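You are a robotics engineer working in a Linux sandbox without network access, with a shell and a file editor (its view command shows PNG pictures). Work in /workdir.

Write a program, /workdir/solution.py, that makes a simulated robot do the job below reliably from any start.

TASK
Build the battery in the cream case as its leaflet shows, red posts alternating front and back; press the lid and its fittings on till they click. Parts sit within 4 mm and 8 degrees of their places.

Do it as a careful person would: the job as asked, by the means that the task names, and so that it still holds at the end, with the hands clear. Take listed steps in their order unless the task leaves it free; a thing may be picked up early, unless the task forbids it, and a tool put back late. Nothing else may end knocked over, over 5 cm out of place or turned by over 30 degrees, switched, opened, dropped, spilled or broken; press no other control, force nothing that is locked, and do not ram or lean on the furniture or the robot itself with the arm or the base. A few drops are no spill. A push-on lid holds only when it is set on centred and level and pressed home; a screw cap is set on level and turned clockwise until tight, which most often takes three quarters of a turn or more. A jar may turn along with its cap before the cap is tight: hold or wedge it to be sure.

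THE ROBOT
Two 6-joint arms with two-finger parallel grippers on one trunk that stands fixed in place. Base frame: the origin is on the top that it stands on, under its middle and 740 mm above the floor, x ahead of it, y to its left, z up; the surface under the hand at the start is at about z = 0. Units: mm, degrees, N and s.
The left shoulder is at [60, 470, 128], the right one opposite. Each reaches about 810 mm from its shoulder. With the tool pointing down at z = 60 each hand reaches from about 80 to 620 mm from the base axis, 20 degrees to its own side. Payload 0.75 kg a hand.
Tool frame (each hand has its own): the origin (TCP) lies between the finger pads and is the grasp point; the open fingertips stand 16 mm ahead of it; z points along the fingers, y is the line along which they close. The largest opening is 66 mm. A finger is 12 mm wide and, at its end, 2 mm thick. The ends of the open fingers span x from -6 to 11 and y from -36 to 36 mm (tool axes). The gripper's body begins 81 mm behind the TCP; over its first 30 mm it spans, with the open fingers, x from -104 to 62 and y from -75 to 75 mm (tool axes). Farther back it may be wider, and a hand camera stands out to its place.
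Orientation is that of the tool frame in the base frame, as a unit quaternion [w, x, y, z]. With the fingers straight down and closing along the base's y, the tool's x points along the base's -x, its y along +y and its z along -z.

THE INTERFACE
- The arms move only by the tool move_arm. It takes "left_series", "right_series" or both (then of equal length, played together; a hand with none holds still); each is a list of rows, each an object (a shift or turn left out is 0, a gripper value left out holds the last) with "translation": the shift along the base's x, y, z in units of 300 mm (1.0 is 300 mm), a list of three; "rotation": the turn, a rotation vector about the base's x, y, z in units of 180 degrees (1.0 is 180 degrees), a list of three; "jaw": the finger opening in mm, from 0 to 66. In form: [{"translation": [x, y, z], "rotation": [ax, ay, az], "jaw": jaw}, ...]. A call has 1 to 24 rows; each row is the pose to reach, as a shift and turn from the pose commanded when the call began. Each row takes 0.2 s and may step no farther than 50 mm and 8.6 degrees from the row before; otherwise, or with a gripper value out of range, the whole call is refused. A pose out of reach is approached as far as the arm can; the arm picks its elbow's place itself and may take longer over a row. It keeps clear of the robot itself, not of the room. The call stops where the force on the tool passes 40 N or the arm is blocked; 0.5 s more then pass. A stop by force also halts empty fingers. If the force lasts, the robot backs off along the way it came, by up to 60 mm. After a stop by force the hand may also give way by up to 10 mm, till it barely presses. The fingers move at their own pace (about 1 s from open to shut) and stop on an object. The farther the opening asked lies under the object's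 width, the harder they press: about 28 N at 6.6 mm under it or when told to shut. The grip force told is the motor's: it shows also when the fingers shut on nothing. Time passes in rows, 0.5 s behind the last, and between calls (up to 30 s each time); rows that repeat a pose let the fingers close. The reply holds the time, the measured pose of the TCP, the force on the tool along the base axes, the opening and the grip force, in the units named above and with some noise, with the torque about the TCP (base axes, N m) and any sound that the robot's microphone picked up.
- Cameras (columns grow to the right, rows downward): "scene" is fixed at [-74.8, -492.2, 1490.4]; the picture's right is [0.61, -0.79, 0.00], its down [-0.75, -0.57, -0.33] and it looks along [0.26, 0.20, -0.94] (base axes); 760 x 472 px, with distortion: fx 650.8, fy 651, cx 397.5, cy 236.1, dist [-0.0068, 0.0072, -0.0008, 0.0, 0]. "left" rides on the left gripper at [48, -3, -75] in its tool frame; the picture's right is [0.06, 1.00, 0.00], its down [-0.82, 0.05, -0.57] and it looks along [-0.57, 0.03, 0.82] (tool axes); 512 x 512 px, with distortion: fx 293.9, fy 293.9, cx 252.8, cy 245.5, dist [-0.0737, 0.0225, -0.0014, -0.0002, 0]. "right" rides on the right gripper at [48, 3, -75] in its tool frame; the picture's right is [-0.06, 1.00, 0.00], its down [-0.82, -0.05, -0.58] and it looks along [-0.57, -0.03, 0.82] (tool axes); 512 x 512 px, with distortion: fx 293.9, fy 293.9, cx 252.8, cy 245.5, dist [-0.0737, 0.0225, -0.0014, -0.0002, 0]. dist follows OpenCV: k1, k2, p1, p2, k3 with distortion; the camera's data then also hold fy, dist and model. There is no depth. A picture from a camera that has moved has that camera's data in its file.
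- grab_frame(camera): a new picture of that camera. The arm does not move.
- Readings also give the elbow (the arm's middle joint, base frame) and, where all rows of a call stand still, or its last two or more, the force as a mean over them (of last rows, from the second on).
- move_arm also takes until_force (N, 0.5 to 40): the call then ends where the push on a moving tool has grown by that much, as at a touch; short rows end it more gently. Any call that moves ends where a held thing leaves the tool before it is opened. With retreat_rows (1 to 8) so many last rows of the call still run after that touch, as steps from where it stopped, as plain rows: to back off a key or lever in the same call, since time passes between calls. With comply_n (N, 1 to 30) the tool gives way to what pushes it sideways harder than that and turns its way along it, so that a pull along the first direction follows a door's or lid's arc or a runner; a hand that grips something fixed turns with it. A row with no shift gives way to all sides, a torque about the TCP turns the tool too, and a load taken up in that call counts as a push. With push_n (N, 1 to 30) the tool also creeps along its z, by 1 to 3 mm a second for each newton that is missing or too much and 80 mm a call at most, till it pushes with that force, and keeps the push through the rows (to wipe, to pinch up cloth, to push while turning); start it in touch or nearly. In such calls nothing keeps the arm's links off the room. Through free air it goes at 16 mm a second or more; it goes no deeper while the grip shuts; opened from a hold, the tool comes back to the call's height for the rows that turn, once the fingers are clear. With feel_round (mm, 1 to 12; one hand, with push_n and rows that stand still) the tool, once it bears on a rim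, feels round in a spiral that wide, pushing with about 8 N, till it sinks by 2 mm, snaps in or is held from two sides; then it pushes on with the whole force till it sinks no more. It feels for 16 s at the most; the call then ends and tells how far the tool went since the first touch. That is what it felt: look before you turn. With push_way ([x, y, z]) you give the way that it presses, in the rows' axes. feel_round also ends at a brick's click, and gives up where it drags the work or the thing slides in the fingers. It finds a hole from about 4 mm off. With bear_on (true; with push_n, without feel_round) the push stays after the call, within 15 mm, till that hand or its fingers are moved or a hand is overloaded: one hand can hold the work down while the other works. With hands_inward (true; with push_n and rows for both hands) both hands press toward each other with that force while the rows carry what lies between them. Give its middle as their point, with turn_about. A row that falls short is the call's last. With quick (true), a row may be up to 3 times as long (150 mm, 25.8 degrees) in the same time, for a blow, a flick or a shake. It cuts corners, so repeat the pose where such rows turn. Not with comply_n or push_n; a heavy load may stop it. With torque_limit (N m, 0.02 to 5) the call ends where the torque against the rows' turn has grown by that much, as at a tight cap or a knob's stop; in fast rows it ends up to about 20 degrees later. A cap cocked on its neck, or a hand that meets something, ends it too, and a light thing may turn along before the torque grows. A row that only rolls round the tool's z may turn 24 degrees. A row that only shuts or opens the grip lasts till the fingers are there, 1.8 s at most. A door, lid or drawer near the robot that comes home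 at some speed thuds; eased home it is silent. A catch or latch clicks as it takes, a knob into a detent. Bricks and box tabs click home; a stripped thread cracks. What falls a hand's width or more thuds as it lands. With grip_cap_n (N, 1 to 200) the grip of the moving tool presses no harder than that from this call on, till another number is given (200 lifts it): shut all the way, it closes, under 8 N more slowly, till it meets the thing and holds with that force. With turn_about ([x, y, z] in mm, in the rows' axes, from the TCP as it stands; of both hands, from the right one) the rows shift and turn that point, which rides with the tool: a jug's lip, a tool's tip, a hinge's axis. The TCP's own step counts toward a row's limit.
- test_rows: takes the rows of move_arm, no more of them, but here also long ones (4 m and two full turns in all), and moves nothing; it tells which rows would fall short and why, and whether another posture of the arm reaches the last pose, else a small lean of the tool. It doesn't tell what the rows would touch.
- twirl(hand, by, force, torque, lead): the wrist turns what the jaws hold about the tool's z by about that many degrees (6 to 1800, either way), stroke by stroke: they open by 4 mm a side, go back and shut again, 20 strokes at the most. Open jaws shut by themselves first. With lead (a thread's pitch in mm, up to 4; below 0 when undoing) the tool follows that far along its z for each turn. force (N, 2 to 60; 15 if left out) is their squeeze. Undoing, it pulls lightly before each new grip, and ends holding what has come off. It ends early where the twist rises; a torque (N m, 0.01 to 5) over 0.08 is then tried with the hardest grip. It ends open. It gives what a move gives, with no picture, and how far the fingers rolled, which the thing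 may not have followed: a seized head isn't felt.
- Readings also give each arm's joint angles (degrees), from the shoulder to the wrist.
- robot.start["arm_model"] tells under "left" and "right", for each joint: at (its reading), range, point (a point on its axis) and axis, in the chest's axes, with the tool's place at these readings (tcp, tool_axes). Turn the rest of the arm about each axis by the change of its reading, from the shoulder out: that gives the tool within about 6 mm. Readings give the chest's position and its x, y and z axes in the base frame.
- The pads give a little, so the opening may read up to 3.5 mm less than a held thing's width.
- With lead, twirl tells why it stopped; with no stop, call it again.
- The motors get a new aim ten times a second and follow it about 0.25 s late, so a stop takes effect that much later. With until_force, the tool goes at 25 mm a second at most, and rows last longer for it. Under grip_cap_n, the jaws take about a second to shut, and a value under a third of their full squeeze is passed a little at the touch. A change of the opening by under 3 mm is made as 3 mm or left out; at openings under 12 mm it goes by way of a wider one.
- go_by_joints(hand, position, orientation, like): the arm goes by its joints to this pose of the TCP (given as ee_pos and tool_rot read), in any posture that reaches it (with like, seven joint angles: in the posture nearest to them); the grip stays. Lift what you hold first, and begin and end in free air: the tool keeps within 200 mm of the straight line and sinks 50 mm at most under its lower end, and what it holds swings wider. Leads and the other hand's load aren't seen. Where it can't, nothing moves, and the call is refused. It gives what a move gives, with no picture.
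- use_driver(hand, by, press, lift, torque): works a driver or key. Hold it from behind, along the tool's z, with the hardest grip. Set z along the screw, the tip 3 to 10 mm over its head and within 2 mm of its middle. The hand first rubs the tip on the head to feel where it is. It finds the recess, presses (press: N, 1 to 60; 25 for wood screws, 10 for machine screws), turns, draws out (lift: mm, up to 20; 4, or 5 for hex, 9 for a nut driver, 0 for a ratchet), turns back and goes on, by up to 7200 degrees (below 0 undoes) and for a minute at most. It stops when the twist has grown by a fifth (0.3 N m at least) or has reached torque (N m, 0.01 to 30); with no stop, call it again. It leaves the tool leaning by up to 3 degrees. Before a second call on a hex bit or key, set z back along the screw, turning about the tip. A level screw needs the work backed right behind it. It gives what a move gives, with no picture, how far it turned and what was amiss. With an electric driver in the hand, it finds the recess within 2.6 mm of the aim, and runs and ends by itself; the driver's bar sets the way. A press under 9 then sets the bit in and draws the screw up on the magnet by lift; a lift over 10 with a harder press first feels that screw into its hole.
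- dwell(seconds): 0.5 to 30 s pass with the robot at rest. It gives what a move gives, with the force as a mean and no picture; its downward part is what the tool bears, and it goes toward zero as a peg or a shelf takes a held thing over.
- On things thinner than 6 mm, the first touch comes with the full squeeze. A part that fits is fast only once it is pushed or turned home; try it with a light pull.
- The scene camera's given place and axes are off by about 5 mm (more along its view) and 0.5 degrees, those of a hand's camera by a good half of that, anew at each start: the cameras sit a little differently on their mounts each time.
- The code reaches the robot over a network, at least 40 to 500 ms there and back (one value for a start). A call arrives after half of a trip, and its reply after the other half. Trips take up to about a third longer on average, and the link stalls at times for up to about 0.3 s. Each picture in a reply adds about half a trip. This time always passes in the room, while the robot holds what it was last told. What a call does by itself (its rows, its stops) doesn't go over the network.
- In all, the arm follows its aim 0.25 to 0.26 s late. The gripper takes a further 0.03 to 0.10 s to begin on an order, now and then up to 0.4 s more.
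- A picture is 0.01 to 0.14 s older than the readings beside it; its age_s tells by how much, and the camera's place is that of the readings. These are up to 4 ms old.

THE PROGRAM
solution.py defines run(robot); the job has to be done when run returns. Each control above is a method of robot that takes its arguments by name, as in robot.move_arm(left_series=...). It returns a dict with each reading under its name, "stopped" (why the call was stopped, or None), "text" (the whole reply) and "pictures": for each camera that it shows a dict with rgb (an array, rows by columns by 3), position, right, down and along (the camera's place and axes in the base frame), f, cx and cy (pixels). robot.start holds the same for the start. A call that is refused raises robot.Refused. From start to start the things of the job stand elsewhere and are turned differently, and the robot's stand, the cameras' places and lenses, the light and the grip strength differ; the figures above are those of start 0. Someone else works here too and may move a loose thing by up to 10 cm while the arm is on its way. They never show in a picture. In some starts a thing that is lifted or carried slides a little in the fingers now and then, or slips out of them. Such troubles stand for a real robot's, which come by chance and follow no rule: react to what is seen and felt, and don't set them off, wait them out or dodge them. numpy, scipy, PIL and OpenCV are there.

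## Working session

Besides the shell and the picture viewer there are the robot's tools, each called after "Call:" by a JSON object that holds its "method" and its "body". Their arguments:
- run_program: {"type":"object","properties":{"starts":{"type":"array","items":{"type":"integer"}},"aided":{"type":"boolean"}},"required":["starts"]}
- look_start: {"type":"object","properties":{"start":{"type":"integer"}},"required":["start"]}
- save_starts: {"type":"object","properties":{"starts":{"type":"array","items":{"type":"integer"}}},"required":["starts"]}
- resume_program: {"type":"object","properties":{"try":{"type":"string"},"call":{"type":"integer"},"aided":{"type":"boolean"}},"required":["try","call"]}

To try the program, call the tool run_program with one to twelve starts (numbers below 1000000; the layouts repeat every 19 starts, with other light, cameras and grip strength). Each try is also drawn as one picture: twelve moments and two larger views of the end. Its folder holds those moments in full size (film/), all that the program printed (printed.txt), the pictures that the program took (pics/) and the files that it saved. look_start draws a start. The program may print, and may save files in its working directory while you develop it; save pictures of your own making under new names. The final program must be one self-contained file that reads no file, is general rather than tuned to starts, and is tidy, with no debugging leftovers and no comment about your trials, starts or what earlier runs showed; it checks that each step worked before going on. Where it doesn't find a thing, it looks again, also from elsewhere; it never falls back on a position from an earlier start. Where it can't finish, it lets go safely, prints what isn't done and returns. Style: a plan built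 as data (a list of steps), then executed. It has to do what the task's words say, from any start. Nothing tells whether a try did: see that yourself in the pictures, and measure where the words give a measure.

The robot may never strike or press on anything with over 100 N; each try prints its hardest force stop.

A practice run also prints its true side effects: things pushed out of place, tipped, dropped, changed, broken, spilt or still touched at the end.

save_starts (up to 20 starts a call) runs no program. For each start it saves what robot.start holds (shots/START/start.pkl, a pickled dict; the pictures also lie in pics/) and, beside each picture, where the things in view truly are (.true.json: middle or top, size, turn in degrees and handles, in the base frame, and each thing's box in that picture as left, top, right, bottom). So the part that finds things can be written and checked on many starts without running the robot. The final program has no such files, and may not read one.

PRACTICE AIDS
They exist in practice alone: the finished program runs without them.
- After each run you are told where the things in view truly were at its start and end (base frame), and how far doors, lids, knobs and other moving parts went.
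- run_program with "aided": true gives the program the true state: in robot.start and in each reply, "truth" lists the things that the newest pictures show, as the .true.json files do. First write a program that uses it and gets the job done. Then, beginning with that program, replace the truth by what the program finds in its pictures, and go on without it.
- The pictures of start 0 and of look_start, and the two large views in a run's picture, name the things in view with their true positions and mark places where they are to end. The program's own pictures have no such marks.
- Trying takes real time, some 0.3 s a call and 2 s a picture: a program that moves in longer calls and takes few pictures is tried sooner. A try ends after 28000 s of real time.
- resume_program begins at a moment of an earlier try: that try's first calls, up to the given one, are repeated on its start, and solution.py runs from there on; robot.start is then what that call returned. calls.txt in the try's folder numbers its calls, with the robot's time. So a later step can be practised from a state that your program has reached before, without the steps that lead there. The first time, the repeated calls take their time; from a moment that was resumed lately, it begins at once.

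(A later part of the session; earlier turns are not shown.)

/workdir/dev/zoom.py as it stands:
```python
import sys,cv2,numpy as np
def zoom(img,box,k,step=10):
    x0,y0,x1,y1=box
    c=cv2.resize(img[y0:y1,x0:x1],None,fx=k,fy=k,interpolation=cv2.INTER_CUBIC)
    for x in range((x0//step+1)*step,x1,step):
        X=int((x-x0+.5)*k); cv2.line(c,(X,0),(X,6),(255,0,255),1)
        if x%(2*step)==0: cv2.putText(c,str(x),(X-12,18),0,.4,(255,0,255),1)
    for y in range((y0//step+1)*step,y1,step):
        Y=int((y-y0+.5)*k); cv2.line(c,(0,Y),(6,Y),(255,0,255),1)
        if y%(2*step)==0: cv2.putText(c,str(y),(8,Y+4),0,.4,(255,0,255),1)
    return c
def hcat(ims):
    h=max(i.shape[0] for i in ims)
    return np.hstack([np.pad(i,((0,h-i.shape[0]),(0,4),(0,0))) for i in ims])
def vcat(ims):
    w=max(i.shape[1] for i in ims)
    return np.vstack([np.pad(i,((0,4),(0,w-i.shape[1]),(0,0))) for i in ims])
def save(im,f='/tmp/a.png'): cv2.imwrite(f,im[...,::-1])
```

```bash
cd /workdir/dev/parts; cat p6_*.py p6a*.py p7*.py
```

```text
# ---------------------------------------------------------------- what lies on the bench

class Part:
    def __init__(self, kind, T):
        self.kind, self.T = kind, T
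        self.on, self.seat = None, None
        self.lost = False

    @property
    def shape(self):
        return KINDS[self.kind].shape


def solid(box=None, cylinder=None):
    shape = Shape()
    if box:
        shape.box(*box)
    if cylinder:
        shape.cylinder(*cylinder)
    return shape


class Bench:
    """The two arms and all that is known to stand on the bench."""

    def __init__(self, robot):
        self.left, self.right = Arm(robot, 'left'), Arm(robot, 'right')
        self.parts = []
        self.case = self.lid = None

    def other(self, arm):
        return self.left if arm is self.right else self.right

    def base(self, step):
        return self.lid if step.on == 'lid' else self.case

    def fixtures(self):
        room_ = solid((-900, 900, -900, 900, -100, 0), (0, 0, 55, 0, 600))
        room_.box(-900, 900, self.right.wall - 100, self.right.wall, 0, 900)
        for x, y, _ in SHOULDER.values():
            room_.cylinder(x, y, 100, 0, 20)
            room_.cylinder(x, y, 70, 0, 170)
        edge = max([520] + [part.T[0, 3] + 15 for part in self.parts if part.kind != 'pack'])
        board = solid((0, 100, -900, 900, -50, 330))
        return [(room_, np.eye(4), 2e3), (board, pose(ry(np.radians(24)), (edge, 0, 0)), 2e3)]

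    def obstacles(self, but=None):
        return self.fixtures() + [(part.shape, part.T, 135 if part.kind in ('case', 'lid', 'pack') else 45)
                                  for part in self.parts if part is not but and not part.lost]

    def neighbours(self, part, views):
        """The parts that may hide this one in these views."""
        eyes = np.array([view.T[:3, 3] for view in views])
        between_ = (eyes[:, None] + np.linspace(0, 1, 8)[:, None] * (part.T[:3, 3] - eyes)[:, None]).reshape(-1, 3)
        return [(other.shape, other.T) for other in self.parts if other is not part and not other.lost
                and np.linalg.norm((between_ - other.T[:3, 3])[:, :2], axis=1).min() < 110]

    def put(self, part, T):
        """Notes a part's pose, and that of all that is fitted to it."""
        part.T = T
        for other in self.parts:
            if other.on is part:
                self.put(other, T @ other.seat)

    def confirm(self, part, views, mm):
        turn = .01 if KINDS[part.kind].round else mm / 2
        doubt = spread((mm / 2, mm / 2, 1.5 if part.kind == 'pack' else .6), (.5, .5, turn))
        fit = locate(views, part.shape, part.T, doubt, self.neighbours(part, views), good=.5)
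        note('confirm', part.kind, round(fit.score, 2), fit.count, tw(inv(part.T) @ fit.T))
        if fit.score < .35:
            raise Trouble('the %s is not where it was' % part.kind)
        self.put(part, fit.T)


# ---------------------------------------------------------------- finding things in pictures

def level_grid(x0, x1, y0, y1, z, cell):
    """Points of a level plane; rows run along y, columns along x."""
    x, y = np.meshgrid(np.arange(x0, x1, cell), np.arange(y0, y1, cell))
    return np.stack([x, y, 0 * x + z], -1).astype(np.float32)


def rim_template(yaw, scale, cell):
    half = int(104 / cell)
    x, y, _ = np.moveaxis(level_grid(-half * cell, (half + 1) * cell, -half * cell, (half + 1) * cell, 0, cell) @ rz(np.radians(yaw)), -1, 0) / scale
    across = np.minimum(abs(abs(x)[..., None] - (0, 28, 56, 84)).min(2), abs(abs(y) - 39.5))
    outside = np.maximum(abs(x) - 84, abs(y) - 39.5).clip(0)
    lines = np.exp(-.5 * (np.maximum(across, outside) / 3) ** 2)
    near = outside < 8
    lines = (lines - lines[near].mean()) * near
    return (lines / abs(lines).sum()).astype(np.float32)


def find_case(view, cell=2.5):
    """The open case in one picture, by the bright lines of its rim; either end may be taken for +."""
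    x, y, _ = view.on_level([(253, 140)], 92)[0]
    grid = level_grid(x - 260, x + 260, y - 260, y + 260, 92, cell)
    pixels = view.pixels(grid)
    white = np.log(sample(cv2.GaussianBlur(view.rgb.min(2), (0, 0), .8), pixels) + 20)
    ridges = cv2.morphologyEx(white, cv2.MORPH_TOPHAT, cv2.getStructuringElement(cv2.MORPH_ELLIPSE, (5, 5)))
    ridges = (ridges / (ridges + .15) * view.shows(pixels)).astype(np.float32)
    peaks = []
    for yaw in range(0, 180, 4):
        for scale in (.95, 1, 1.05):
            match = cv2.filter2D(ridges, -1, rim_template(yaw, scale, cell), borderType=cv2.BORDER_CONSTANT)
            peaks.append((match.max(), match.argmax(), yaw, scale))
    best, tried = Fit(None, None, 0, 0), []
    doubt = carried(spread((2.5, 2.5, 6), (3, 3, 1.5)), place(z=92))
    for _, index, yaw, scale in sorted(peaks, reverse=True):
        rim = view.T[:3, 3] + (grid.reshape(-1, 3)[index] - view.T[:3, 3]) / scale
        if best.score > .7 or len(tried) == 4:
            break
        if all(np.linalg.norm(rim - other) > 14 for other in tried):
            tried.append(rim)
            fit = locate([view], KINDS['case'].shape, place(*rim - (0, 0, 92), yaw), doubt, good=.72)
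            for fit in [fit] + [refine([view], KINDS['case'].shape, fit.T @ place(x), doubt) for x in (-28, 28)]:
                best = fit if fit.score > best.score and fit.count > 150 else best
    return best


def label_side(views, T):
    """Above 0 where the case's label is on the side -y of T, below 0 where it is on the other."""
    x, z = np.meshgrid(np.linspace(-43, 43, 20), (42, 47, 52, 57, 76, 80, 84, 88))
    blueness = []
    for side in (-1, 1):
        face, found = apply(T, np.stack([x, 0 * x + 40.8 * side, z], -1)), []
        for view in views:
            eye, pixels = apply(inv(T), view.T[:3, 3]), view.pixels(face)
            if side * eye[1] - 41 > .15 * np.linalg.norm(eye) and view.shows(pixels).mean() > .9:
                blue = np.log(sample(view.rgb, pixels) + 10) @ BLUE
                found.append(blue[:4].mean() - blue[4:].mean())
        if found:
            blueness.append(-side * (np.median(found) - .15))
    return sum(blueness)


# Each colour as its lead in green and in blue over the mat's, in logarithms of the camera's values.
SHADES = {'mat': [(0, 0)], 'wood': [(-.05, -.5), (-.03, -.25)], 'cream': [(-.04, -.045)], 'lead': [(-.065, .055)], 'dark': [],
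          'red': [(-.46, -.72), (-.3, -.42)], 'yellow': [(.3, -.85), (.17, -.55)], 'blue': [(-.11, .62), (-.1, .42)],
          'green': [(.3, .13), (.19, .08)]}
COLOURS = list(SHADES)


def chroma(view):
    logs = np.log(cv2.GaussianBlur(view.rgb.astype(np.float32), (0, 0), 1.) + 4)
    return logs @ np.float32([GREEN, BLUE, BRIGHT * .577]).T


def mat_colour(views):
    """The commonest colour of the bench, in the pictures of one camera."""
    grid, found = level_grid(100, 500, -560, 400, 0, 8).reshape(-1, 3), []
    for view in views:
        pixels = view.pixels(grid)
        found.append(sample(chroma(view), pixels)[view.shows(pixels), :2])
    counts, green, blue = np.histogram2d(*np.vstack(found).T, bins=120, range=((-.3, .3), (-.3, .3)))
    i, j = np.unravel_index(cv2.GaussianBlur(counts, (0, 0), 2).argmax(), counts.shape)
    return np.array([green[i], blue[j]]) + .0025


def colour_labels(view, mat):
    """The index in COLOURS of each pixel; one more than the last where the fingers are."""
    values = chroma(view) - np.float32([*mat, 0])
    shades = [(index, shade) for index, name in enumerate(COLOURS) for shade in SHADES[name]]
    nearest = np.argmin([(values[..., 0] - g) ** 2 + (values[..., 1] - b) ** 2 for _, (g, b) in shades], 0)
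    labels = np.uint8([index for index, _ in shades])[nearest]
    light = values[..., 2]
    usual = np.percentile(light[view.masked == 0], 65)
    labels[(light < usual - 1.25) & np.isin(labels, [COLOURS.index(name) for name in ('mat', 'cream', 'lead')])] = COLOURS.index('dark')
    labels[view.masked > 0] = len(COLOURS)
    return labels


class Chart:
    """For each cell of the space over the bench, how many pictures show which colour along a ray through it.
    A cell within a part shows that part's colour from everywhere; one through which the mat is seen is empty."""

    CELL, LAYER = 2., 6.

    def __init__(self, views, mats, x0=-40, x1=640, y0=-760, y1=420):
        self.views, self.origin = views, np.array([x0, y0, self.LAYER / 2])
        blocks = level_grid(x0 + 1.5 * self.CELL, x1, y0 + 1.5 * self.CELL, y1, 0, 4 * self.CELL)
        self.votes = np.zeros((19, 4 * blocks.shape[0], 4 * blocks.shape[1], len(COLOURS)), np.uint8)
        one_hot = np.eye(len(COLOURS) + 1, len(COLOURS), dtype=np.uint8)
        for view in views:
            if view.labels is None:
                view.labels = colour_labels(view, mats[view.hand])
            near = np.linalg.norm(blocks - view.T[:3, 3], axis=2) < 540
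            left, top, wide, high = cv2.boundingRect(near.astype(np.uint8))
            window = blocks[top:top + high, left:left + wide]
            for layer, votes in enumerate(self.votes if wide else ()):
                pixels = view.pixels(window + (0, 0, (layer + .5) * self.LAYER)).clip(-500, 1000).astype(np.float32)
                seen = cv2.remap(view.labels, cv2.resize(pixels, None, fx=4, fy=4), None, cv2.INTER_NEAREST, borderValue=len(COLOURS))
                votes[4 * top:4 * (top + high), 4 * left:4 * (left + wide)] += one_hot.take(seen, 0)

    def count(self, colours, layers=slice(None)):
        return sum(self.votes[layers, ..., COLOURS.index(name)] for name in colours)

    def share(self, colours):
        """How surely each cell is filled with one of these colours, from 0 to 1."""
        pro, ground = self.count(colours).astype(np.float32), self.count(('mat', 'wood'))
        return pro / (.7 * pro + 1.2 * ground + .3 * self.count(COLOURS) + .4)

    def cells(self, points):
        index = np.round((points - self.origin) / (self.CELL, self.CELL, self.LAYER)).astype(int)
        return tuple(index[..., 2 - axis].clip(0, size - 1) for axis, size in enumerate(self.votes.shape[:3]))

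    def candidates(self, kind, rest, count):
        """The poses, best first, in which a part resting so would fill cells of its colours, with others around."""
        rng, span = np.random.default_rng(0), np.abs(apply(rest, kind.points)).max(0) + 14
        points = rng.uniform(-1, 1, (6000, 3)) * span
        points[:, 2] = (abs(points[:, 2]) // self.LAYER + .5) * self.LAYER
        depth = kind.shape.distance(apply(inv(rest), points))
        inside, around = points[(depth < -1) & (depth > -9)][:50], points[(depth > 4) & (depth < 11) & (points[:, 2] < 112)][:70]
        share, red = self.share(kind.colours), None if kind.mark is None else self.share(('red',))
        middle = apply(rest, kind.middle) * (0, 0, 1)
        stride = 1 if span.max() < 60 else 2
        level = share[self.cells(middle)[0]]
        rows, columns = np.nonzero(((level > .45) & (cv2.blur(level, (int(span[:2].max() * 1.2),) * 2) < level - .12))[::stride, ::stride])
        seeds = np.c_[columns, rows, 0 * rows] * stride * self.CELL + self.origin * (1, 1, 0)
        period = 1 if kind.round and rest[2, 2] ** 2 > .9 else 360 // len(kind.turns) if rest[2, 2] > .9 else 360
        yaws, scores = np.arange(0, period, 4 if span.max() > 100 > span[2] else 9), []
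        for yaw in yaws:
            R = rz(np.radians(yaw))
            score = share[self.cells(seeds[:, None] + inside @ R.T)].mean(1) - share[self.cells(seeds[:, None] + around @ R.T)].mean(1)
            if red is not None:
                marks = apply(rest, kind.mark + np.array([(-5, 0, 0), (0, 0, 0), (5, 0, 0)])) @ R.T
                score += .4 * (red[self.cells(seeds[:, None] + marks)].mean(1) - .5)
            scores.append(score)
        best, turns, found = np.max(scores, 0), yaws[np.argmax(scores, 0)], []
        while len(found) < count and len(best) and best.max() > .12:
            i = best.argmax()
            found.append((best[i], place(*seeds[i], turns[i]) @ rest))
            best = np.where(np.linalg.norm(seeds - seeds[i], axis=1) < .55 * span[:2].min(), -1, best)
        return found

    def best_views(self, kind, T, count=6):
        """The nearest pictures that hold most of a part."""
        points = apply(T, kind.points[::3])
        ranks = [np.linalg.norm(view.T[:3, 3] - points.mean(0)) / (view.shows(view.pixels(points)).mean() + .01) ** 2 for view in self.views]
        return [self.views[i] for i in np.argsort(ranks)[:count][::-1] if ranks[i] < 1500]


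# ---------------------------------------------------------------- picking and seating

HOME = {'left': pose(pointing(-20), (300, 400, 300)), 'right': pose(pointing(15), (330, -400, 270))}
CLEAR_HEIGHT = 165


class Plan:
    """A grip for a part: by which arm, the tool's pose in the part's frame, and what speaks against it."""

    def __init__(self, arm, grip, hold, cost):
        self.arm, self.grip, self.hold, self.cost = arm, grip, hold, cost


class Hands:
    """Moves parts about without touching anything else."""

    def __init__(self, bench):
        self.bench = bench
        self.held = None
        self.in_hand = np.eye(4)

    def moving_points(self, width, kind=None, in_hand=None):
        points = hand_points(width)
        if kind is not None:
            load = apply(in_hand, KINDS[kind].points)
            points = np.vstack([points, np.c_[load, np.full(len(load), 4)]])
        return points

    def least_room(self, arm, path, points, obstacles):
        return min(min(room(points, arm.model.tool(q), obstacles).min(), arm.elbow_room(q)) for q in path)

    def is_free(self, arm, path, points, obstacles):
        return self.least_room(arm, path, points, obstacles) > 0

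    def travel_height(self, kind=None, in_hand=None):
        return CLEAR_HEIGHT + (16 if kind is None else max(np.linalg.norm(in_hand[:3, 3]) - 25 * (kind == 'pack'), 16))

    def travel(self, arm, T, jaw=None):
        """Goes through free air to T: directly, by a higher way or by way of the arm's home."""
        other = self.bench.other(arm)
        if apart(other.tool, HOME[other.hand])[0] > 40:
            self.park(other)
        load = (self.held.kind, self.in_hand) if self.held else ()
        points, obstacles = self.moving_points(max(arm.width, jaw or 0), *load), self.bench.obstacles(self.held)
        goal, home = arm.model.joints(T), arm.model.joints(HOME[arm.hand])
        high = [arm.model.joints(raised(arm, A, max(arm.tool[2, 3], T[2, 3]) + 50)) for A in (arm.tool, T)]
        middle = [np.r_[(arm.q[0] + goal[0]) / 2, home[1:5], q[5]] for q in (arm.q, goal)]
        best = None
        for stops in ([], high, middle, [high[0], *middle, high[1]], [high[0], np.r_[home[:5], arm.q[5]], np.r_[home[:5], goal[5]], high[1]]):
            stops = [arm.q, *stops, goal]
            path = [q for a, b in zip(stops, stops[1:]) for q in arm.split(a, b)]
            least = self.least_room(arm, path, points, obstacles)
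            if best is None or least > best[0]:
                best = least, path
            if least > min(5, self.least_room(arm, [arm.q, goal], points, obstacles) - 1):
                break
        if best[0] < -4 or not arm.follow(best[1], jaw):
            raise Trouble('no free way for the %s arm' % arm.hand)

    def rise(self, arm):
        """Lifts the hand, and what it holds, straight up and then out of the way."""
        height = self.travel_height(*((self.held.kind, self.in_hand) if self.held else ()))
        if arm.tool[2, 3] < height - 15:
            up = shifted(arm.tool, z=min(35, height - arm.tool[2, 3]))
            arm.follow(arm.straight(arm.tool, up, 15) + arm.straight(up, raised(arm, up, height)))
        if arm.adrift:
            before = arm.tool
            arm.anchor(forward(arm.hand, arm.aim))
            note('  anchor jump', tw(inv(before) @ arm.tool), arm.reply['time'])

    def park(self, arm):
        self.rise(arm)
        points = self.moving_points(arm.width)
        goal = arm.model.joints(HOME[arm.hand])
        path = arm.split(arm.q, goal)
        if not self.is_free(arm, path, points, self.bench.obstacles()):
            path = arm.split(arm.q, np.r_[goal[:5], arm.q[5]])
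            path += arm.split(path[-1], goal)
        arm.follow(path)

    def stance(self, arm, T, width, obstacles):
        """What speaks against having the tool at T: a strained posture or little room."""
        cost = strain(arm, T)
        if np.isfinite(cost):
            points = hand_points(width)
            left = room(points, T, obstacles)
            cost += np.inf if left.min() < 0 else (1 - left[points[:, 2] < -5].min() / 12).clip(0) ** 2 * 2
        return cost + strain(arm, shifted(T, z=35)) / 3 if np.isfinite(cost) else cost

    def way_in(self, arm, T, height, gap=35):
        up = shifted(T, z=gap)
        top = raised(arm, up, height)
        return top, arm.straight(top, up, 25), arm.straight(up, T, 12)

    def grips(self, arm, part, grips):
        """All grips that this arm could take of a part where it lies, the best first."""
        obstacles, plans = self.bench.obstacles(part), []
        for grip in grips:
            for hold, lean in grip.poses():
                cost = self.stance(arm, part.T @ hold, grip.opening + 2, obstacles) + (lean / 20) ** 2
                if np.isfinite(cost):
                    plans.append(Plan(arm, grip, hold, cost + .1 * abs(arm.model.joints(part.T @ hold)[5] - arm.q[5])))
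        return sorted(plans, key=lambda plan: plan.cost)

    def can_go(self, arm, T, width, kind, in_hand, obstacles, gap=35):
        """Whether the way down to T and back is free, with and without the part."""
        top, upper, lower = self.way_in(arm, T, self.travel_height(kind, in_hand), gap)
        return (np.isfinite(strain(arm, top))
                and self.is_free(arm, lower, hand_points(width), obstacles)
                and self.is_free(arm, [arm.model.joints(top)] + upper, self.moving_points(width, kind, in_hand), obstacles)
                and arm.allows(arm.split(arm.q, arm.model.joints(top)) + upper + lower))

    def seatings(self, arm, kind, in_hand, width, step):
        """The turns in which a held part could go to its seat, the best first."""
        base, obstacles, found = self.bench.base(step), self.bench.obstacles(self.held), []
        for turn in KINDS[kind].turns:
            seat = step.seat @ place(yaw=turn)
            T = base.T @ seat @ inv(in_hand)
            cost = self.stance(arm, T, width + 7, obstacles) + strain(arm, shifted(T, z=step.depth + 10)) / 3
            if np.isfinite(cost):
                under_camera = apply(inv(base.T) @ T, (65, 0, 0))
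                found.append((cost + max(abs(under_camera[0]) - 70, 0) / 25 + max(abs(under_camera[1]) - 40, 0) / 50, seat))
        return sorted(found, key=lambda item: item[0])

    def plan_for_seat(self, part, step):
        """The best grip by which the right arm can both lift the part and seat it."""
        arm, options = self.bench.right, []
        for plan in self.grips(arm, part, KINDS[part.kind].grips)[:12]:
            for cost, seat in self.seatings(arm, part.kind, inv(plan.hold), plan.grip.width, step)[:1]:
                options.append((plan.cost + cost, plan, seat))
        for _, plan, seat in sorted(options, key=lambda item: item[0]):
            if self.can_go(arm, part.T @ plan.hold, plan.grip.opening, part.kind, inv(plan.hold), self.bench.obstacles(part)):
                return plan
        return None

    def see_held(self, arm, view, mm=.7, degrees=1.):
        """Finds the held part between the fingers anew; it may have slid or turned there."""
        kind = KINDS[self.held.kind]
        guess = arm.tool @ self.in_hand
        pads = adjoint(inv(self.in_hand) @ pose(p=(2.7, 0, 9)))
        self.held.T = guess
        others = self.bench.neighbours(self.held, [view])
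        fit = refine([view], kind.shape, guess, pads @ spread(mm, degrees) @ pads.T, others)
        if fit.score < .5:
            wider = locate([view], kind.shape, guess, pads @ spread((4, 1, 4), (2, 7, 2)) @ pads.T, others, good=.55)
            fit = wider if wider.score > fit.score + .08 else fit
        if fit.score > .3:
            self.in_hand = inv(arm.tool) @ fit.T
        self.held.T = arm.tool @ self.in_hand
        return fit

    def pick(self, part, plan):
        arm, grip = plan.arm, plan.grip
        top, _, _ = self.way_in(arm, part.T @ plan.hold, self.travel_height())
        self.travel(arm, top, grip.opening)
        views = []
        for gap in (None, 38, 0):
            T = part.T @ plan.hold
            if gap == 0:
                arm.settle(shifted(T, z=grip.rise), (2.7, 0, 12), within=1.2, turned=1.5, rounds=3)
            if gap is not None and not arm.line(shifted(T, z=gap + 1.5), 30 if gap else 12):
                raise Trouble('something is in the way of the fingers')
            if gap != 0:
                views.append(arm.look())
                self.bench.confirm(part, views, 4 if gap else 12)
        arm.settle(T, (2.7, 0, 12))
        self.bench.confirm(part, [arm.look()], 3)
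        self.in_hand = inv(arm.tool) @ part.T
        width = arm.jaws(0)
        if not -4 < width - grip.width < 2.5:
            raise Trouble('the fingers shut to %.0f mm on the %s' % (width, part.kind))
        self.held, self.grip, arm.load = part, grip, KINDS[part.kind].load
        self.in_hand[1, 3] = inv(plan.hold)[1, 3]
        self.rise(arm)
        self.check_held(arm)
        self.see_held(arm, arm.look(2), 1.2, 2.)

    def check_held(self, arm):
        if arm.width < self.grip.width - 6:
            kind, self.held.lost, self.held = self.held.kind, True, None
            raise Trouble('the %s slipped out of the fingers' % kind)

    def release(self, arm, extra=9):
        self.held.T = arm.tool @ self.in_hand
        self.held, arm.load = None, 0.
        arm.jaws(arm.width + extra)
        self.rise(arm)
```

```bash
cd /workdir/dev/parts; cat p8*.py p9*.py; cd ..; cat lab.py gt.py h7.py exp1.py; cat ../solution.py
```

```text
# ---------------------------------------------------------------- looking round

SIGHT = np.array([-np.sin(.19), 0, np.cos(.19)])  # in the tool's frame, the middle of the view past the fingers
LOOK_HEIGHT = 185


class Scout(Hands):
    """Finds the case, calibrates the arms on it and finds the loose parts."""

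    def viewpoint(self, arm, point, distance, R):
        """The tool's pose, with the axes R, from which its camera has a point in the clear; None where it is unsafe."""
        T = pose(R, point - R @ (distance * SIGHT + arm.model.eye[:3, 3]))
        if strain(arm, T) < 1.2 and apply(T, OPEN_HAND[:, :3])[:, 2].min() > LOOK_HEIGHT - 16:
            if room(OPEN_HAND, T, self.bench.fixtures()).min() > 19:
                return T
        return None

    def look_from(self, arm, T):
        self.travel(arm, T, 66)
        return arm.look()

    def survey_poses(self, arm):
        """Poses that show an arm's half of the bench, in rows that fan out from its shoulder."""
        poses = []
        for i, azimuth in enumerate((2, 22, 42, 62, 82, 97) if arm.hand == 'right' else (-30, -52, -74, -96)):
            for radius, lean in ((215, -24), (290, -6), (375, 2), (450, 14), (520, 28))[::(-1) ** i]:
                x, y, _ = SHOULDER[arm.hand] + rz(np.radians(azimuth)) @ (radius, 0, 0)
                T = pose(pointing(azimuth, lean), (x, y, 225))
                if strain(arm, T) < 2 and room(OPEN_HAND, T, self.bench.fixtures()).min() > 19:
                    poses.append(T)
        return poses

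    def seek_case(self):
        """Looks over the middle of the bench, then everywhere, till a picture shows the case."""
        arm = self.bench.right
        for T in [pose(pointing(55, -4), (235, -215, 290))] + sorted(self.survey_poses(arm), key=lambda T: abs(T[1, 3] + 200) + abs(T[0, 3] - 230)):
            fit = find_case(self.look_from(arm, T))
            if fit.score > .68:
                return place(*apply(fit.T, (0, 0, 92))[:2], 0, yaw_of(fit.T))
        raise Trouble('the case is not to be seen')

    def telling_poses(self, arm, T, point, distances, count):
        """The poses from which a thing at T tells most about an arm's errors, in a short round."""
        options = []
        for yaw, lean, roll, distance in itertools.product(range(-165, 180, 30), (-18, 0, 20, 40, 55), (-22, 0, 22), distances):
            tool = self.viewpoint(arm, apply(T, point), distance, pointing(yaw, lean) @ rx(np.radians(roll)))
            if tool is not None:
                J = np.c_[arm.model.sensitivity(arm.model.joints(tool), T), -np.eye(6)[:, [0, 1, 5]]]
                options.append((tool, J, spread(.3 * (distance / 200) ** 2, .15 * distance / 200)))
        covariance, chosen = np.diag(np.r_[np.zeros(42), 25, 25, .01]), []
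        covariance[:42, :42] = arm.model.covariance
        while options and len(chosen) < count:
            tool, J, noise = options.pop(int(np.argmax([np.linalg.slogdet(J @ covariance @ J.T + noise)[1] - np.linalg.slogdet(noise)[1]
                                                        for _, J, noise in options])))
            covariance = covariance - covariance @ J.T @ np.linalg.solve(J @ covariance @ J.T + noise, J @ covariance)
            chosen.append(tool)
        tour, q = [], arm.q
        while chosen:
            tour.append(chosen.pop(int(np.argmin([abs(arm.model.joints(tool) - q).max() for tool in chosen]))))
            q = arm.model.joints(tour[-1])
        return tour

    def calibrate(self, arm, part, doubt, point, distances, count):
        """Fits an arm's errors to many views of one part, and gives those views."""
        prior, guess, sightings, views = (arm.model.errors, arm.model.covariance), part.T, [], []
        for T in self.telling_poses(arm, part.T, point, distances, count):
            view = self.look_from(arm, T)
            views.append(view)
            fit = locate([view], part.shape, part.T, carried(spread(3, 1.2), pose(p=point)), good=.7, searches=1)
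            if part.kind == 'case' and fit.score < .8:
                fit = max(fit, find_case(view), key=lambda fit: fit.score)
                if fit.T[:3, 0] @ part.T[:3, 0] < 0:
                    fit.T = fit.T @ place(yaw=180)
            if fit.score > .6:
                fit = refine([view], part.shape, fit.T, carried(spread(20, 10), pose(p=point)), widths=(1, 1))
                seen = inv(view.T) @ fit.T
                sightings.append((view.q, seen, .3 * fit.covariance + carried(spread(.2, .05), inv(seen))))
                part.T, misfits = arm.model.solve(prior, sightings, guess, doubt)
                note('  sighting', round(fit.score, 2), misfits.round(0))
        if len(sightings) < count / 2:
            raise Trouble('the %s arm did not get to see the %s well' % (arm.hand, part.kind))
        for view in views:
            view.T = arm.model.tool(view.q) @ arm.model.eye
        return views


# ---------------------------------------------------------------- the job

class Step:
    """One part to fit: its seat on the case or lid, how far it slides in, its play there, and whether it clicks."""

    def __init__(self, name, kind, on, seat, depth, play, clicks=False):
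        self.name, self.kind, self.on, self.seat = name, kind, on, seat
        self.depth, self.play, self.clicks = depth, play, clicks


PLAN = (
    [Step('pack in cell %d' % (i + 1), 'pack', 'case', place(CELL_X[i], 0, 5, 180 * (i % 2)), 87, 1.1) for i in (0, 2, 4, 1, 3, 5)]
    + [Step('link from cell %d to %d' % (i + 1, i + 2), 'link', 'case', place(CELL_X[i] + 14, POST_Y * (-1) ** i, 93), 16, 1.6) for i in (0, 2, 4, 1, 3)]
    + [Step('pillar on cell %d' % (i + 1), 'pillar', 'case', place(CELL_X[i], -POST_Y, 93), 16, 1.6) for i in (0, 5)]
    + [Step('lid', 'lid', 'case', place(0, 0, 88), 22, 1.1, True),
       Step('charge eye', 'eye', 'lid', place(14, -26, 29), 8, 1., True)]
    + [Step('vent strip at the %s end' % end, 'strip', 'lid', place(x, 9, 31), 8, 1., True) for end, x in (('+', -42), ('-', 42))]
    + [Step(kind, kind, 'lid', place(x, -POST_Y, 27), 20, 1.2, True) for kind, x in (('red cap', -70), ('black cap', 70))]
)


class Fitter(Hands):
    def see_base(self, base, view):
        """Finds the case or the lid anew in a picture that shows only a part of it."""
        doubt = spread((1.2, 1.2, .5), (.15, .15, .4))
        others = self.bench.neighbours(base, [view])
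        fit = refine([view], base.shape, base.T, doubt, others)
        if fit.count > 25 and fit.score < .62:
            wider = locate([view], base.shape, base.T, spread((5, 5, .5), (.15, .15, 2.5)), others, good=.65)
            fit = wider if wider.score > fit.score + .05 else fit
        if fit.count > 25 and fit.score > .45:
            self.bench.put(base, fit.T)
        return fit

    def enter(self, arm, step, seat):
        """Lines the held part up just above its seat and lets it in; where it lands on a rim, tries again."""
        base, gap = self.bench.base(step), 4.5
        for attempt in range(14):
            view = arm.look(2)
            self.check_held(arm)
            f1 = self.see_held(arm, view)
            f2 = self.see_base(base, view)
            mouth, foot = base.T @ shifted(seat, z=step.depth), self.in_hand[:3, 3]
            note('  see %.2f %.2f %d' % (f1.score, f2.score, f2.count), tw(inv(mouth) @ self.held.T))
            within = step.play * (.5 if attempt % 10 < 5 else .7)
            if arm.correct(mouth @ inv(self.in_hand), foot, gap, within, .45 if step.kind in ('pack', 'lid') else 1.):
                shoulder = np.eye(6)[1] / arm.radius(foot)
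                sunk = mouth[2, 3] - (arm.tool @ self.in_hand)[2, 3]
                for push in (6.5 - sunk, 4):
                    arm.nudge(shoulder * push, free=False)
                    sunk = mouth[2, 3] - (arm.tool @ self.in_hand)[2, 3]
                    note('  sunk %.1f' % sunk, arm.reply['right_wrist_force'])
                    if sunk > min(3.5, step.depth / 6):
                        return
                for _ in range(4):
                    sunk = mouth[2, 3] - (arm.tool @ self.in_hand)[2, 3]
                    if sunk > 1 - gap:
                        arm.nudge(-shoulder * (sunk + gap + 1), free=False)
        raise Trouble('the %s does not go in' % step.kind)

    def bring(self, step):
        arm, base, part = self.bench.right, self.bench.base(step), self.held
        seat = self.seatings(arm, part.kind, self.in_hand, arm.width, step)[0][1]
        T = base.T @ seat @ inv(self.in_hand)
        self.travel(arm, raised(arm, shifted(T, z=step.depth + 25), self.travel_height(part.kind, self.in_hand)))
        view = arm.look(2)
        self.check_held(arm)
        self.see_held(arm, view)
        self.see_base(base, view)
        arm.line(shifted(base.T @ seat @ inv(self.in_hand), z=step.depth + 8), 15)
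        self.enter(arm, step, seat)
        return seat
import os,sys; os.environ['OPENBLAS_NUM_THREADS']='1'
sys.path.insert(0,'/workdir/dev')
import glob as _g, pickle, time
for _f in sorted(_g.glob('/workdir/dev/parts/p*.py')): exec(compile(open(_f).read(),_f,'exec'))
np.set_printoptions(precision=2,suppress=True,linewidth=170)
from rec import Rec,load
from zoom import *
def known(arm,s):
    c,W=pickle.load(open('/workdir/dev/g5.pkl','rb'))[s,arm.hand]; arm.model.adopt(c.x.copy()); return W
def draw(view,items,k=2,pad=15,crop=True,others=()):
    O=[outline(view,sh,T,[o for o in list(items)+list(others) if o[1] is not T]) for sh,T in items]; uv=np.vstack([o[1] for o in O])
    rgb=view.rgb.clip(0,255).astype(np.uint8)
    if len(uv)==0: return rgb
    lo=np.maximum(uv.min(0)-pad,0).astype(int) if crop else np.zeros(2,int); hi=np.minimum(uv.max(0)+pad,view.size).astype(int) if crop else view.size
    im=cv2.resize(rgb[lo[1]:hi[1],lo[0]:hi[0]],None,fx=k,fy=k,interpolation=cv2.INTER_CUBIC)
    for P,uv,n,hue in O:
        if len(P)==0: continue
        off,w=nearest_steps(view,uv,n,hue,1)
        for u,o,ww in zip(uv,off,w):
            p=((u-lo+.5)*k-.5)*16; cv2.circle(im,(int(p[0]),int(p[1])),16,(0,255,0) if ww>0 and abs(o)<1 else (255,0,255),-1,cv2.LINE_AA,4)
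    return im
def tw(T): v=untwist(T); return np.r_[v[:3],np.degrees(v[3:])]
def logviews(path,s,h='right'):
    L=load(path); m=Calibration(h,L[0][2]); c,W=pickle.load(open('/workdir/dev/g5.pkl','rb'))[s,h]; m.adopt(c.x); out=[]; last=L[0][2]
    for n,k,r in L:
        if 'time' in r: last=r
        if n=='grab_frame' and k['camera']==h:
            p=r['pictures'][h]; q=backward(h,camera_pose(p)@inv(m.mount)); v=View(p,m.tool(q)@m.eye); v.mask_fingers(m.eye,last[h+'_width'],4); v.q=q; v.tool=m.tool(q); v.truth=r.get('truth'); out.append(v)
    return out,W,m
_nf=[None]
def note(*a):
    if _nf[0] is None: _nf[0]=open("notes.txt" if "runs" in os.getcwd() else "/tmp/notes.txt","w")
    print(*a,file=_nf[0],flush=True)
from lab import *
NAMES={'empty battery case':'case','plate pack':'pack','cell link':'link','terminal pillar':'pillar','blue battery lid':'lid','yellow vent strip':'strip','green charge eye':'eye','red post cap':'red cap','black post cap':'black cap'}
def things(run):
    f=run+'/things.pkl'
    if os.path.exists(f): return pickle.load(open(f,'rb'))
    out=[]
    for i,(n,k,r) in enumerate(load(run+'/log.pkl')):
        for t in r.get('truth',[]):
            if not any(o['name']==t['name'] and np.linalg.norm(np.subtract(o['centre'],t['centre']))<3 for o in out): out.append(dict(t,call=i))
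    pickle.dump(out,open(f,'wb')); return out
def survey(run):
    B,V,VR,VL=pickle.load(open(run+'/survey.pkl','rb'))
    for v in V+VR+VL: v.labels=None; v.hand="left" if any(v is w for w in VL) else "right"
    th=things(run); c=[t for t in th if 'case' in t['name']][-1]; C=place(*c['centre'][:2],0,c['yaw'])
    T=B.case.T if B.case.T[:3,0]@C[:3,0]>0 else B.case.T@place(yaw=180); B.case.T=T; G=T@inv(C)
    return B,V,VR,VL,[(NAMES.get(t['name'],t['name']),apply(G,t['centre']),t['yaw']+yaw_of(G),t) for t in th]
RUNS=sorted([r for r in _g.glob('/workdir/runs/01[78]_start*')+['/workdir/runs/016_start15'] if not r.endswith('017_start2')],key=lambda r:int(r.split('start')[1])) if (_g:=__import__('glob')) else 0
if __name__=='__main__':
    import collections
    for r in RUNS+['/workdir/runs/017_start2']:
        th=things(r); c=collections.Counter(NAMES.get(t['name'],'other') for t in th); print(r[-7:],dict(c),[(t['call'],t['centre']) for t in th if 'case' in t['name']][1:])
    print({t['name'] for t in th}); print(th[0])
from gt import *
for r in RUNS:
  if len(sys.argv)>1 and r.split('start')[1] not in sys.argv[1:]: continue
  B,V,VR,VL,G=survey(r); t=time.time(); mats={'right':mat_colour(VR),'left':mat_colour(VL)}; C=Chart(V+VR+VL,mats); print('==',r[-7:])
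  for k,K in KINDS.items():
    if k=='case': continue
    n={'pack':6,'link':5,'pillar':2,'strip':2}.get(k,1); res=[]
    for rest in [np.eye(4)]+(K.falls if r[-2:] in('11','15') else []):
      for s,T in C.candidates(K,rest,2*n+3 if rest[2,2]>.9 else 1):
        p=Part(k,T); views=C.best_views(K,T)
        if not views: continue
        big=k=='pack'; d=carried(spread((4,4,5 if big else 1),(5 if big else 1,5 if big else 1,.01 if K.round else 6)),pose(rest[:3,:3].T,K.middle))
        f=refine(views,K.shape,T,d,B.neighbours(p,views),widths=(6,4,3,2,1.5,1,1))
        c=apply(f.T,K.middle); e=min([np.linalg.norm((c-g[1])[:2]) for g in G if g[0]==k]+[999])
        res.append((s+f.score,s,f.score,e,c,f.T))
    res.sort(key=lambda a:-a[0]); keep=[]
    for a in res:
        if all(np.linalg.norm(a[4]-b[4])>15 for b in keep): keep.append(a)
    for a in keep[:n]: B.parts.append(Part(k,a[5]))
    print(' ',k,' '.join(('%.2f+%.2f(%.0f)'%a[1:4] if a[3]<5 else '%.2f+%.2f@%.0f,%.0f'%(a[1],a[2],*a[4][:2])) for a in keep[:n+2]))
  print('  t',round(time.time()-t))
from lab import *
NAMES={'empty battery case':'case','plate pack':'pack','cell link':'link','terminal pillar':'pillar','blue battery lid':'lid','yellow vent strip':'strip','green charge eye':'eye','red post cap':'red cap','black post cap':'black cap'}
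def setup(robot):
    rb=Rec(robot); B=Bench(rb); W=known(B.right,14); G=W@inv(place(257,-99,0,-93))
    for k,x,y,yaw in (('case',257,-99,-93),('pack',101,-72,121),('pack',172,82,95),('pack',434,11,-86),('link',363,-438,-72),('link',439,-251,-56),('link',248,-454,-48),('link',455,-393,-134),('link',370,-286,-88),('pillar',352,-104,0),('pillar',221,-393,0),('lid',433,-110,-90),('strip',106,-174,163),('strip',233,-296,98),('red cap',440,-507,0),('black cap',327,-223,0),('eye',338,-379,0)):
        B.parts.append(Part(k,G@place(x,y,0,yaw)))
    B.case=B.parts[0]; B.lid=[p for p in B.parts if p.kind=='lid'][0]
    for a in (B.left,B.right): a.anchor(HOME[a.hand])
    return rb,B,Fitter(B)
def truth(rb,kind):
    t=rb.grab_frame(camera='scene')['truth']+rb.grab_frame(camera='right')['truth']; c=[x for x in t if 'case' in x['name']][0]; C=inv(place(*c['centre'][:2],0,c['yaw']))
    note('  truth',c['centre'],c['yaw'],{(*apply(C,x['centre']).round(1).tolist()[:2],x['yaw']-c['yaw'],x['tilt'],*x['foot_top_z']) for x in t if NAMES.get(x['name'])==kind and np.hypot(*apply(C,x['centre'])[:2])<90})
def say(A,tag):
    extra=[l for l in A.reply['text'].split('\n') if not l.startswith(('left','right_','time','chest','right joints'))]
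    note('  ',tag,'z %.1f'%A.tool[2,3],'F',A.reply['right_wrist_force'],'w',A.width,extra)
def do(rb,B,F,step,part,press=0):
    A=B.right; note('==',step.name,A.reply['time'],rb.n); t=time.time(); plan=F.plan_for_seat(part,step); note('plan',round(time.time()-t,1),plan.cost,tilt_of(plan.hold))
    F.pick(part,plan); seat=F.bring(step); base=B.base(step); T=base.T@seat@inv(F.in_hand)
    A.line(shifted(T,z=-3),12,free=False,until_force=20); say(A,'down'); note('   at',tw(inv(base.T@seat)@A.tool@F.in_hand))
    for k in range(press):
        if 'click' in A.reply['text'] or A.reply['stopped']: break
        A.send([A.aim+A.model.joints(shifted(A.tool,z=-4))-A.q]*2); say(A,'press')
    F.see_held(A,A.look(2),2,2); note('   at',tw(inv(base.T@seat)@part.T))
    if press: A.line(A.tool)
    F.release(A); part.on=base; part.seat=inv(base.T)@part.T; truth(rb,part.kind)
def checkpoint(rb,B,F,tag):
    B.right.jaws(B.right.width) if False else None
    pickle.dump((B,F),open('ck_%s.pkl'%tag,'wb')); note('checkpoint',tag,rb.n)
def restore(robot,path):
    B,F=pickle.load(open(path,'rb')); rb=Rec(robot)
    B.left.robot=B.right.robot=rb
    return rb,B,F
def sounds(A): return [l for l in A.reply['text'].split('\n') if not l.startswith(('left','right_','time','chest','right joints'))]
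def do(rb,B,F,step,part):
    A=B.right; note('==',step.name,A.reply['time'],rb.n); t=time.time(); plan=F.plan_for_seat(part,step); note('plan',round(time.time()-t,1),plan.cost,tilt_of(plan.hold))
    F.pick(part,plan); seat=F.bring(step); base=B.base(step); T=base.T@seat@inv(F.in_hand)
    A.line(shifted(T,z=-3),12,free=False,until_force=20); say(A,'down'); note('   at',tw(inv(base.T@seat)@A.tool@F.in_hand))
    if step.clicks:
        for n in (10,18,28):
            if 'click' in A.reply['text']: break
            A.send([A.aim]*8,push_n=n,push_way=[0,0,-1]); say(A,'push %d'%n); note('   at',tw(inv(base.T@seat)@A.tool@F.in_hand)); A.aim=A.q-A.play(A.q)[0] if False else A.aim
    F.see_held(A,A.look(2),2,2); note('   at',tw(inv(base.T@seat)@part.T))
    F.release(A); part.on=base; part.seat=seat; part.T=base.T@seat; truth(rb,part.kind); A.look()
def do(rb,B,F,step,part):
    A=B.right; note('==',step.name,A.reply['time'],rb.n); t=time.time(); plan=F.plan_for_seat(part,step); note('plan',round(time.time()-t,1),plan.cost,tilt_of(plan.hold))
    F.pick(part,plan); seat=F.bring(step); base=B.base(step); T=base.T@seat@inv(F.in_hand)
    A.line(shifted(T,z=-2),12,free=False); say(A,'down'); note('   at',tw(inv(base.T@seat)@A.tool@F.in_hand))
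    if step.clicks:
        for n in (10,18,28):
            if 'heard' in A.reply: break
            A.send([A.aim]*8,push_n=n,push_way=[0,0,-1]); say(A,'push %d'%n); note('   at',tw(inv(base.T@seat)@A.tool@F.in_hand))
    F.see_held(A,A.look(2),2,2); note('   at',tw(inv(base.T@seat)@part.T))
    F.release(A); part.on=base; part.seat=seat; part.T=base.T@seat; truth(rb,part.kind); A.look()
def do(rb,B,F,step,part):
    A=B.right; note('==',step.name,A.reply['time'],rb.n); t=time.time(); plan=F.plan_for_seat(part,step); note('plan',round(time.time()-t,1),plan.cost,tilt_of(plan.hold))
    F.pick(part,plan); seat=F.bring(step); base=B.base(step); T=base.T@seat@inv(F.in_hand)
    A.line(shifted(T,z=-2),12,free=False); say(A,'down'); note('   at',tw(inv(base.T@seat)@A.tool@F.in_hand))
    if step.clicks: A.press(F.in_hand[:3,3]); say(A,'eased'); note('   at',tw(inv(base.T@seat)@A.tool@F.in_hand))
    F.release(A); part.on=base; part.seat=seat; part.T=base.T@seat; truth(rb,part.kind); A.look()
import sys; sys.path.insert(0,'/workdir/dev')
from lab import *
def run(robot):
    rb=Rec(robot); B=Bench(rb); S=Scout(B)
    for a in (B.left,B.right): a.anchor(HOME[a.hand])
    B.case=Part('case',S.seek_case()); B.parts.append(B.case); note('case',tw(B.case.T)); t=time.process_time()
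    V=S.calibrate(B.right,B.case,spread((30,30,.01),(.01,.01,15)),(0,0,92),(190,250),12); note('right',tw(B.case.T),B.right.reply['time'],time.process_time()-t)
    VR=[S.look_from(B.right,T) for T in S.survey_poses(B.right)]; note(len(VR),B.right.reply['time'])
    VL=S.calibrate(B.left,B.case,spread(.05,.02),(0,0,92),(250,320,400,480),10); note('left',tw(B.case.T),B.left.reply['time'],np.sqrt(np.diag(B.left.model.covariance))[36:39])
    VL+=[S.look_from(B.left,T) for T in S.survey_poses(B.left)]; note(len(VL),B.left.reply['time'],label_side(V+VR+VL,B.case.T))
    for v in V+VR+VL: v.rgb=v.rgb.astype(np.uint8)
    S.park(B.left); rb.grab_frame(camera='scene'); pickle.dump((B,V,VR,VL),open('survey.pkl','wb')); note('calls',rb.n)
```

View /workdir/start0/pics/000_scene.png

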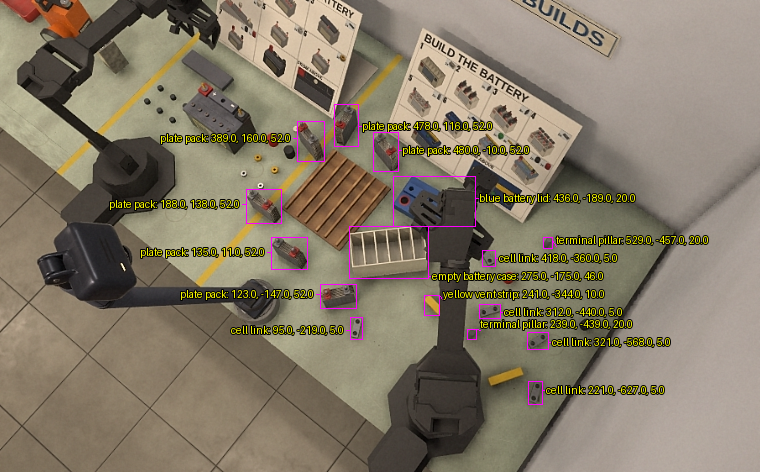

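```bash
cd /workdir/dev; cat rec.py zoom.py h6.py h3.py ed.py; ls ../runs | tail -20; ls ../shots/3 ../shots/3/pics; du -sh ../runs; df -h /workdir
```

```text
import pickle,time,numpy as np
from kin import *
class Rec:
    def __init__(s,robot,verbose=True):
        s.r=robot; s.start=robot.start; s.Refused=robot.Refused; s.f=open('log.pkl','wb'); s.n=0; s.last=robot.start; s.v=verbose
        pickle.dump(('start',{},robot.start),s.f); s.f.flush()
    def __getstate__(s): return {}
    def __setstate__(s,d): pass
    def __getattr__(s,name):
        if name.startswith('__'): raise AttributeError(name)
        def f(**kw):
            r=getattr(s.r,name)(**kw); s.n+=1
            if 'time' in r: s.last=r
            pickle.dump((name,kw,r),s.f); s.f.flush()
            return r
        return f
def load(path):
    out=[]
    with open(path,'rb') as f:
        while True:
            try: out.append(pickle.load(f))
            except (EOFError,pickle.UnpicklingError): return out
class Mover:
    def __init__(s,rb,h): s.rb=rb; s.h=h; s.cmd=Tof(rb.start,h)
    def joints(s,T):
        r=s.rb.go_by_joints(hand=s.h,position=[float(v) for v in T[:3,3]],orientation=quat(T[:3,:3])); s.cmd=T.copy(); return r
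    def path(s,Ts,jaw=None,**kw):
        rows=[]
        for T in Ts:
            row={'translation':[float(v) for v in (T[:3,3]-s.cmd[:3,3])/300],'rotation':[float(v) for v in Rot.from_matrix(T[:3,:3]@s.cmd[:3,:3].T).as_rotvec()/np.pi]}
            if jaw is not None: row['jaw']=float(jaw)
            rows.append(row)
        r=s.rb.move_arm(**{s.h+'_series':rows},**kw); s.cmd=Ts[-1].copy(); return r
    def line(s,T,step=45,hold=0,**kw):
        A=s.cmd; rv=Rot.from_matrix(T[:3,:3]@A[:3,:3].T).as_rotvec(); d=T[:3,3]-A[:3,3]
        n=max(1,int(np.ceil(max(np.linalg.norm(d)/step,np.degrees(np.linalg.norm(rv))/8.4))))
        Ts=[pose(Rot.from_rotvec(rv*i/n).as_matrix()@A[:3,:3],A[:3,3]+d*i/n) for i in range(1,n+1)]+[T]*hold
        for i in range(0,len(Ts),24):
            r=s.path(Ts[i:i+24],**kw)
            if r['stopped']: break
        return r
import sys,cv2,numpy as np
def zoom(img,box,k,step=10):
    x0,y0,x1,y1=box
    c=cv2.resize(img[y0:y1,x0:x1],None,fx=k,fy=k,interpolation=cv2.INTER_CUBIC)
    for x in range((x0//step+1)*step,x1,step):
        X=int((x-x0+.5)*k); cv2.line(c,(X,0),(X,6),(255,0,255),1)
        if x%(2*step)==0: cv2.putText(c,str(x),(X-12,18),0,.4,(255,0,255),1)
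    for y in range((y0//step+1)*step,y1,step):
        Y=int((y-y0+.5)*k); cv2.line(c,(0,Y),(6,Y),(255,0,255),1)
        if y%(2*step)==0: cv2.putText(c,str(y),(8,Y+4),0,.4,(255,0,255),1)
    return c
def hcat(ims):
    h=max(i.shape[0] for i in ims)
    return np.hstack([np.pad(i,((0,h-i.shape[0]),(0,4),(0,0))) for i in ims])
def vcat(ims):
    w=max(i.shape[1] for i in ims)
    return np.vstack([np.pad(i,((0,4),(0,w-i.shape[1]),(0,0))) for i in ims])
def save(im,f='/tmp/a.png'): cv2.imwrite(f,im[...,::-1])
from gt import *
from h3 import top
r=[r for r in RUNS if r.endswith('start'+sys.argv[1])][0]
B,V,VR,VL,G=survey(r); t=time.time(); mats={'right':mat_colour(VR),'left':mat_colour(VL)}; C=Chart(V+VR+VL,mats); print(mats,time.time()-t)
pal=np.array([[120,160,120],[150,100,50],[255,255,220],[130,130,200],[0,0,0],[255,0,0],[255,255,0],[0,0,255],[0,255,0],[255,0,255]],np.uint8)
sh=C.share(METAL+('red',))
save(vcat([hcat([pal[v.labels][::2,::2] for v in (VR[1],VR[7],VR[13],VL[15],VL[20])]),hcat([top(pal[C.votes[1].argmax(-1)]),top((sh[[1,5,10]].transpose(1,2,0)*255).astype(np.uint8))])]))
for k,K in KINDS.items():
  for rest in [np.eye(4)]+K.falls:
    if k=='case': continue
    t=time.time(); c=C.candidates(K,rest,9 if k in('pack','link') and rest[2,2]>.9 else 4)
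    print(k,round(time.time()-t,1),' '.join('%.2f(%.0f)'%(s,min([np.linalg.norm((apply(T,K.middle)-g[1])[:2]) for g in G if g[0]==k]+[999])) for s,T in c))
from lab import *
def mosaic(views,z,cell=2,box=(0,620,-720,400)):
    g=level_grid(*box,z,cell); best=np.full(g.shape[:2],1e9,np.float32); out=np.zeros(g.shape,np.float32); n=np.zeros(g.shape[:2])
    for v in views:
        p=v.pixels(g); ok=v.shows(p)&(apply(inv(v.T),g)[...,2]>50); d=np.linalg.norm((g-v.T[:3,3])*[2,2,1],axis=-1); n+=ok&(d<600); ok&=d<best
        out[ok]=sample(v.rgb.astype(np.float32),p)[ok]; best[ok]=d[ok]
    return out,n
def top(im): return np.ascontiguousarray(np.rot90(im,1)[:,::-1])
if __name__=='__main__':
    B,V,VR,VL=pickle.load(open(sys.argv[1]+'/survey.pkl','rb')); m,n=mosaic(V+VR+VL,0,1.5)
    save(vcat([top(m.astype(np.uint8)),top(cv2.applyColorMap((n*20).clip(0,255).astype(np.uint8),cv2.COLORMAP_JET)[...,::-1])]))
def sub(f,a,b):
    f='/workdir/dev/parts/'+[x for x in __import__('os').listdir('/workdir/dev/parts') if x.startswith(f)][0]
    s=open(f).read(); assert s.count(a)==1,(f,s.count(a),a); open(f,'w').write(s.replace(a,b))
008_start9
009_start14
010_start14
011_start14
012_start14
013_start14
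014_start14
015_start14
016_start11
016_start15
017_start0
017_start1
017_start11
017_start12
017_start16
017_start2
017_start3
017_start4
017_start5
017_start9
../shots/3:
pics
start.pkl

../shots/3/pics:
000_left.json
000_left.png
000_left.true.json
000_right.json
000_right.png
000_right.true.json
000_scene.json
000_scene.png
000_scene.true.json
2.5G	../runs
Filesystem      Size  Used Avail Use% Mounted on
/dev/vda        252G  4.0G   78G   5% /
```

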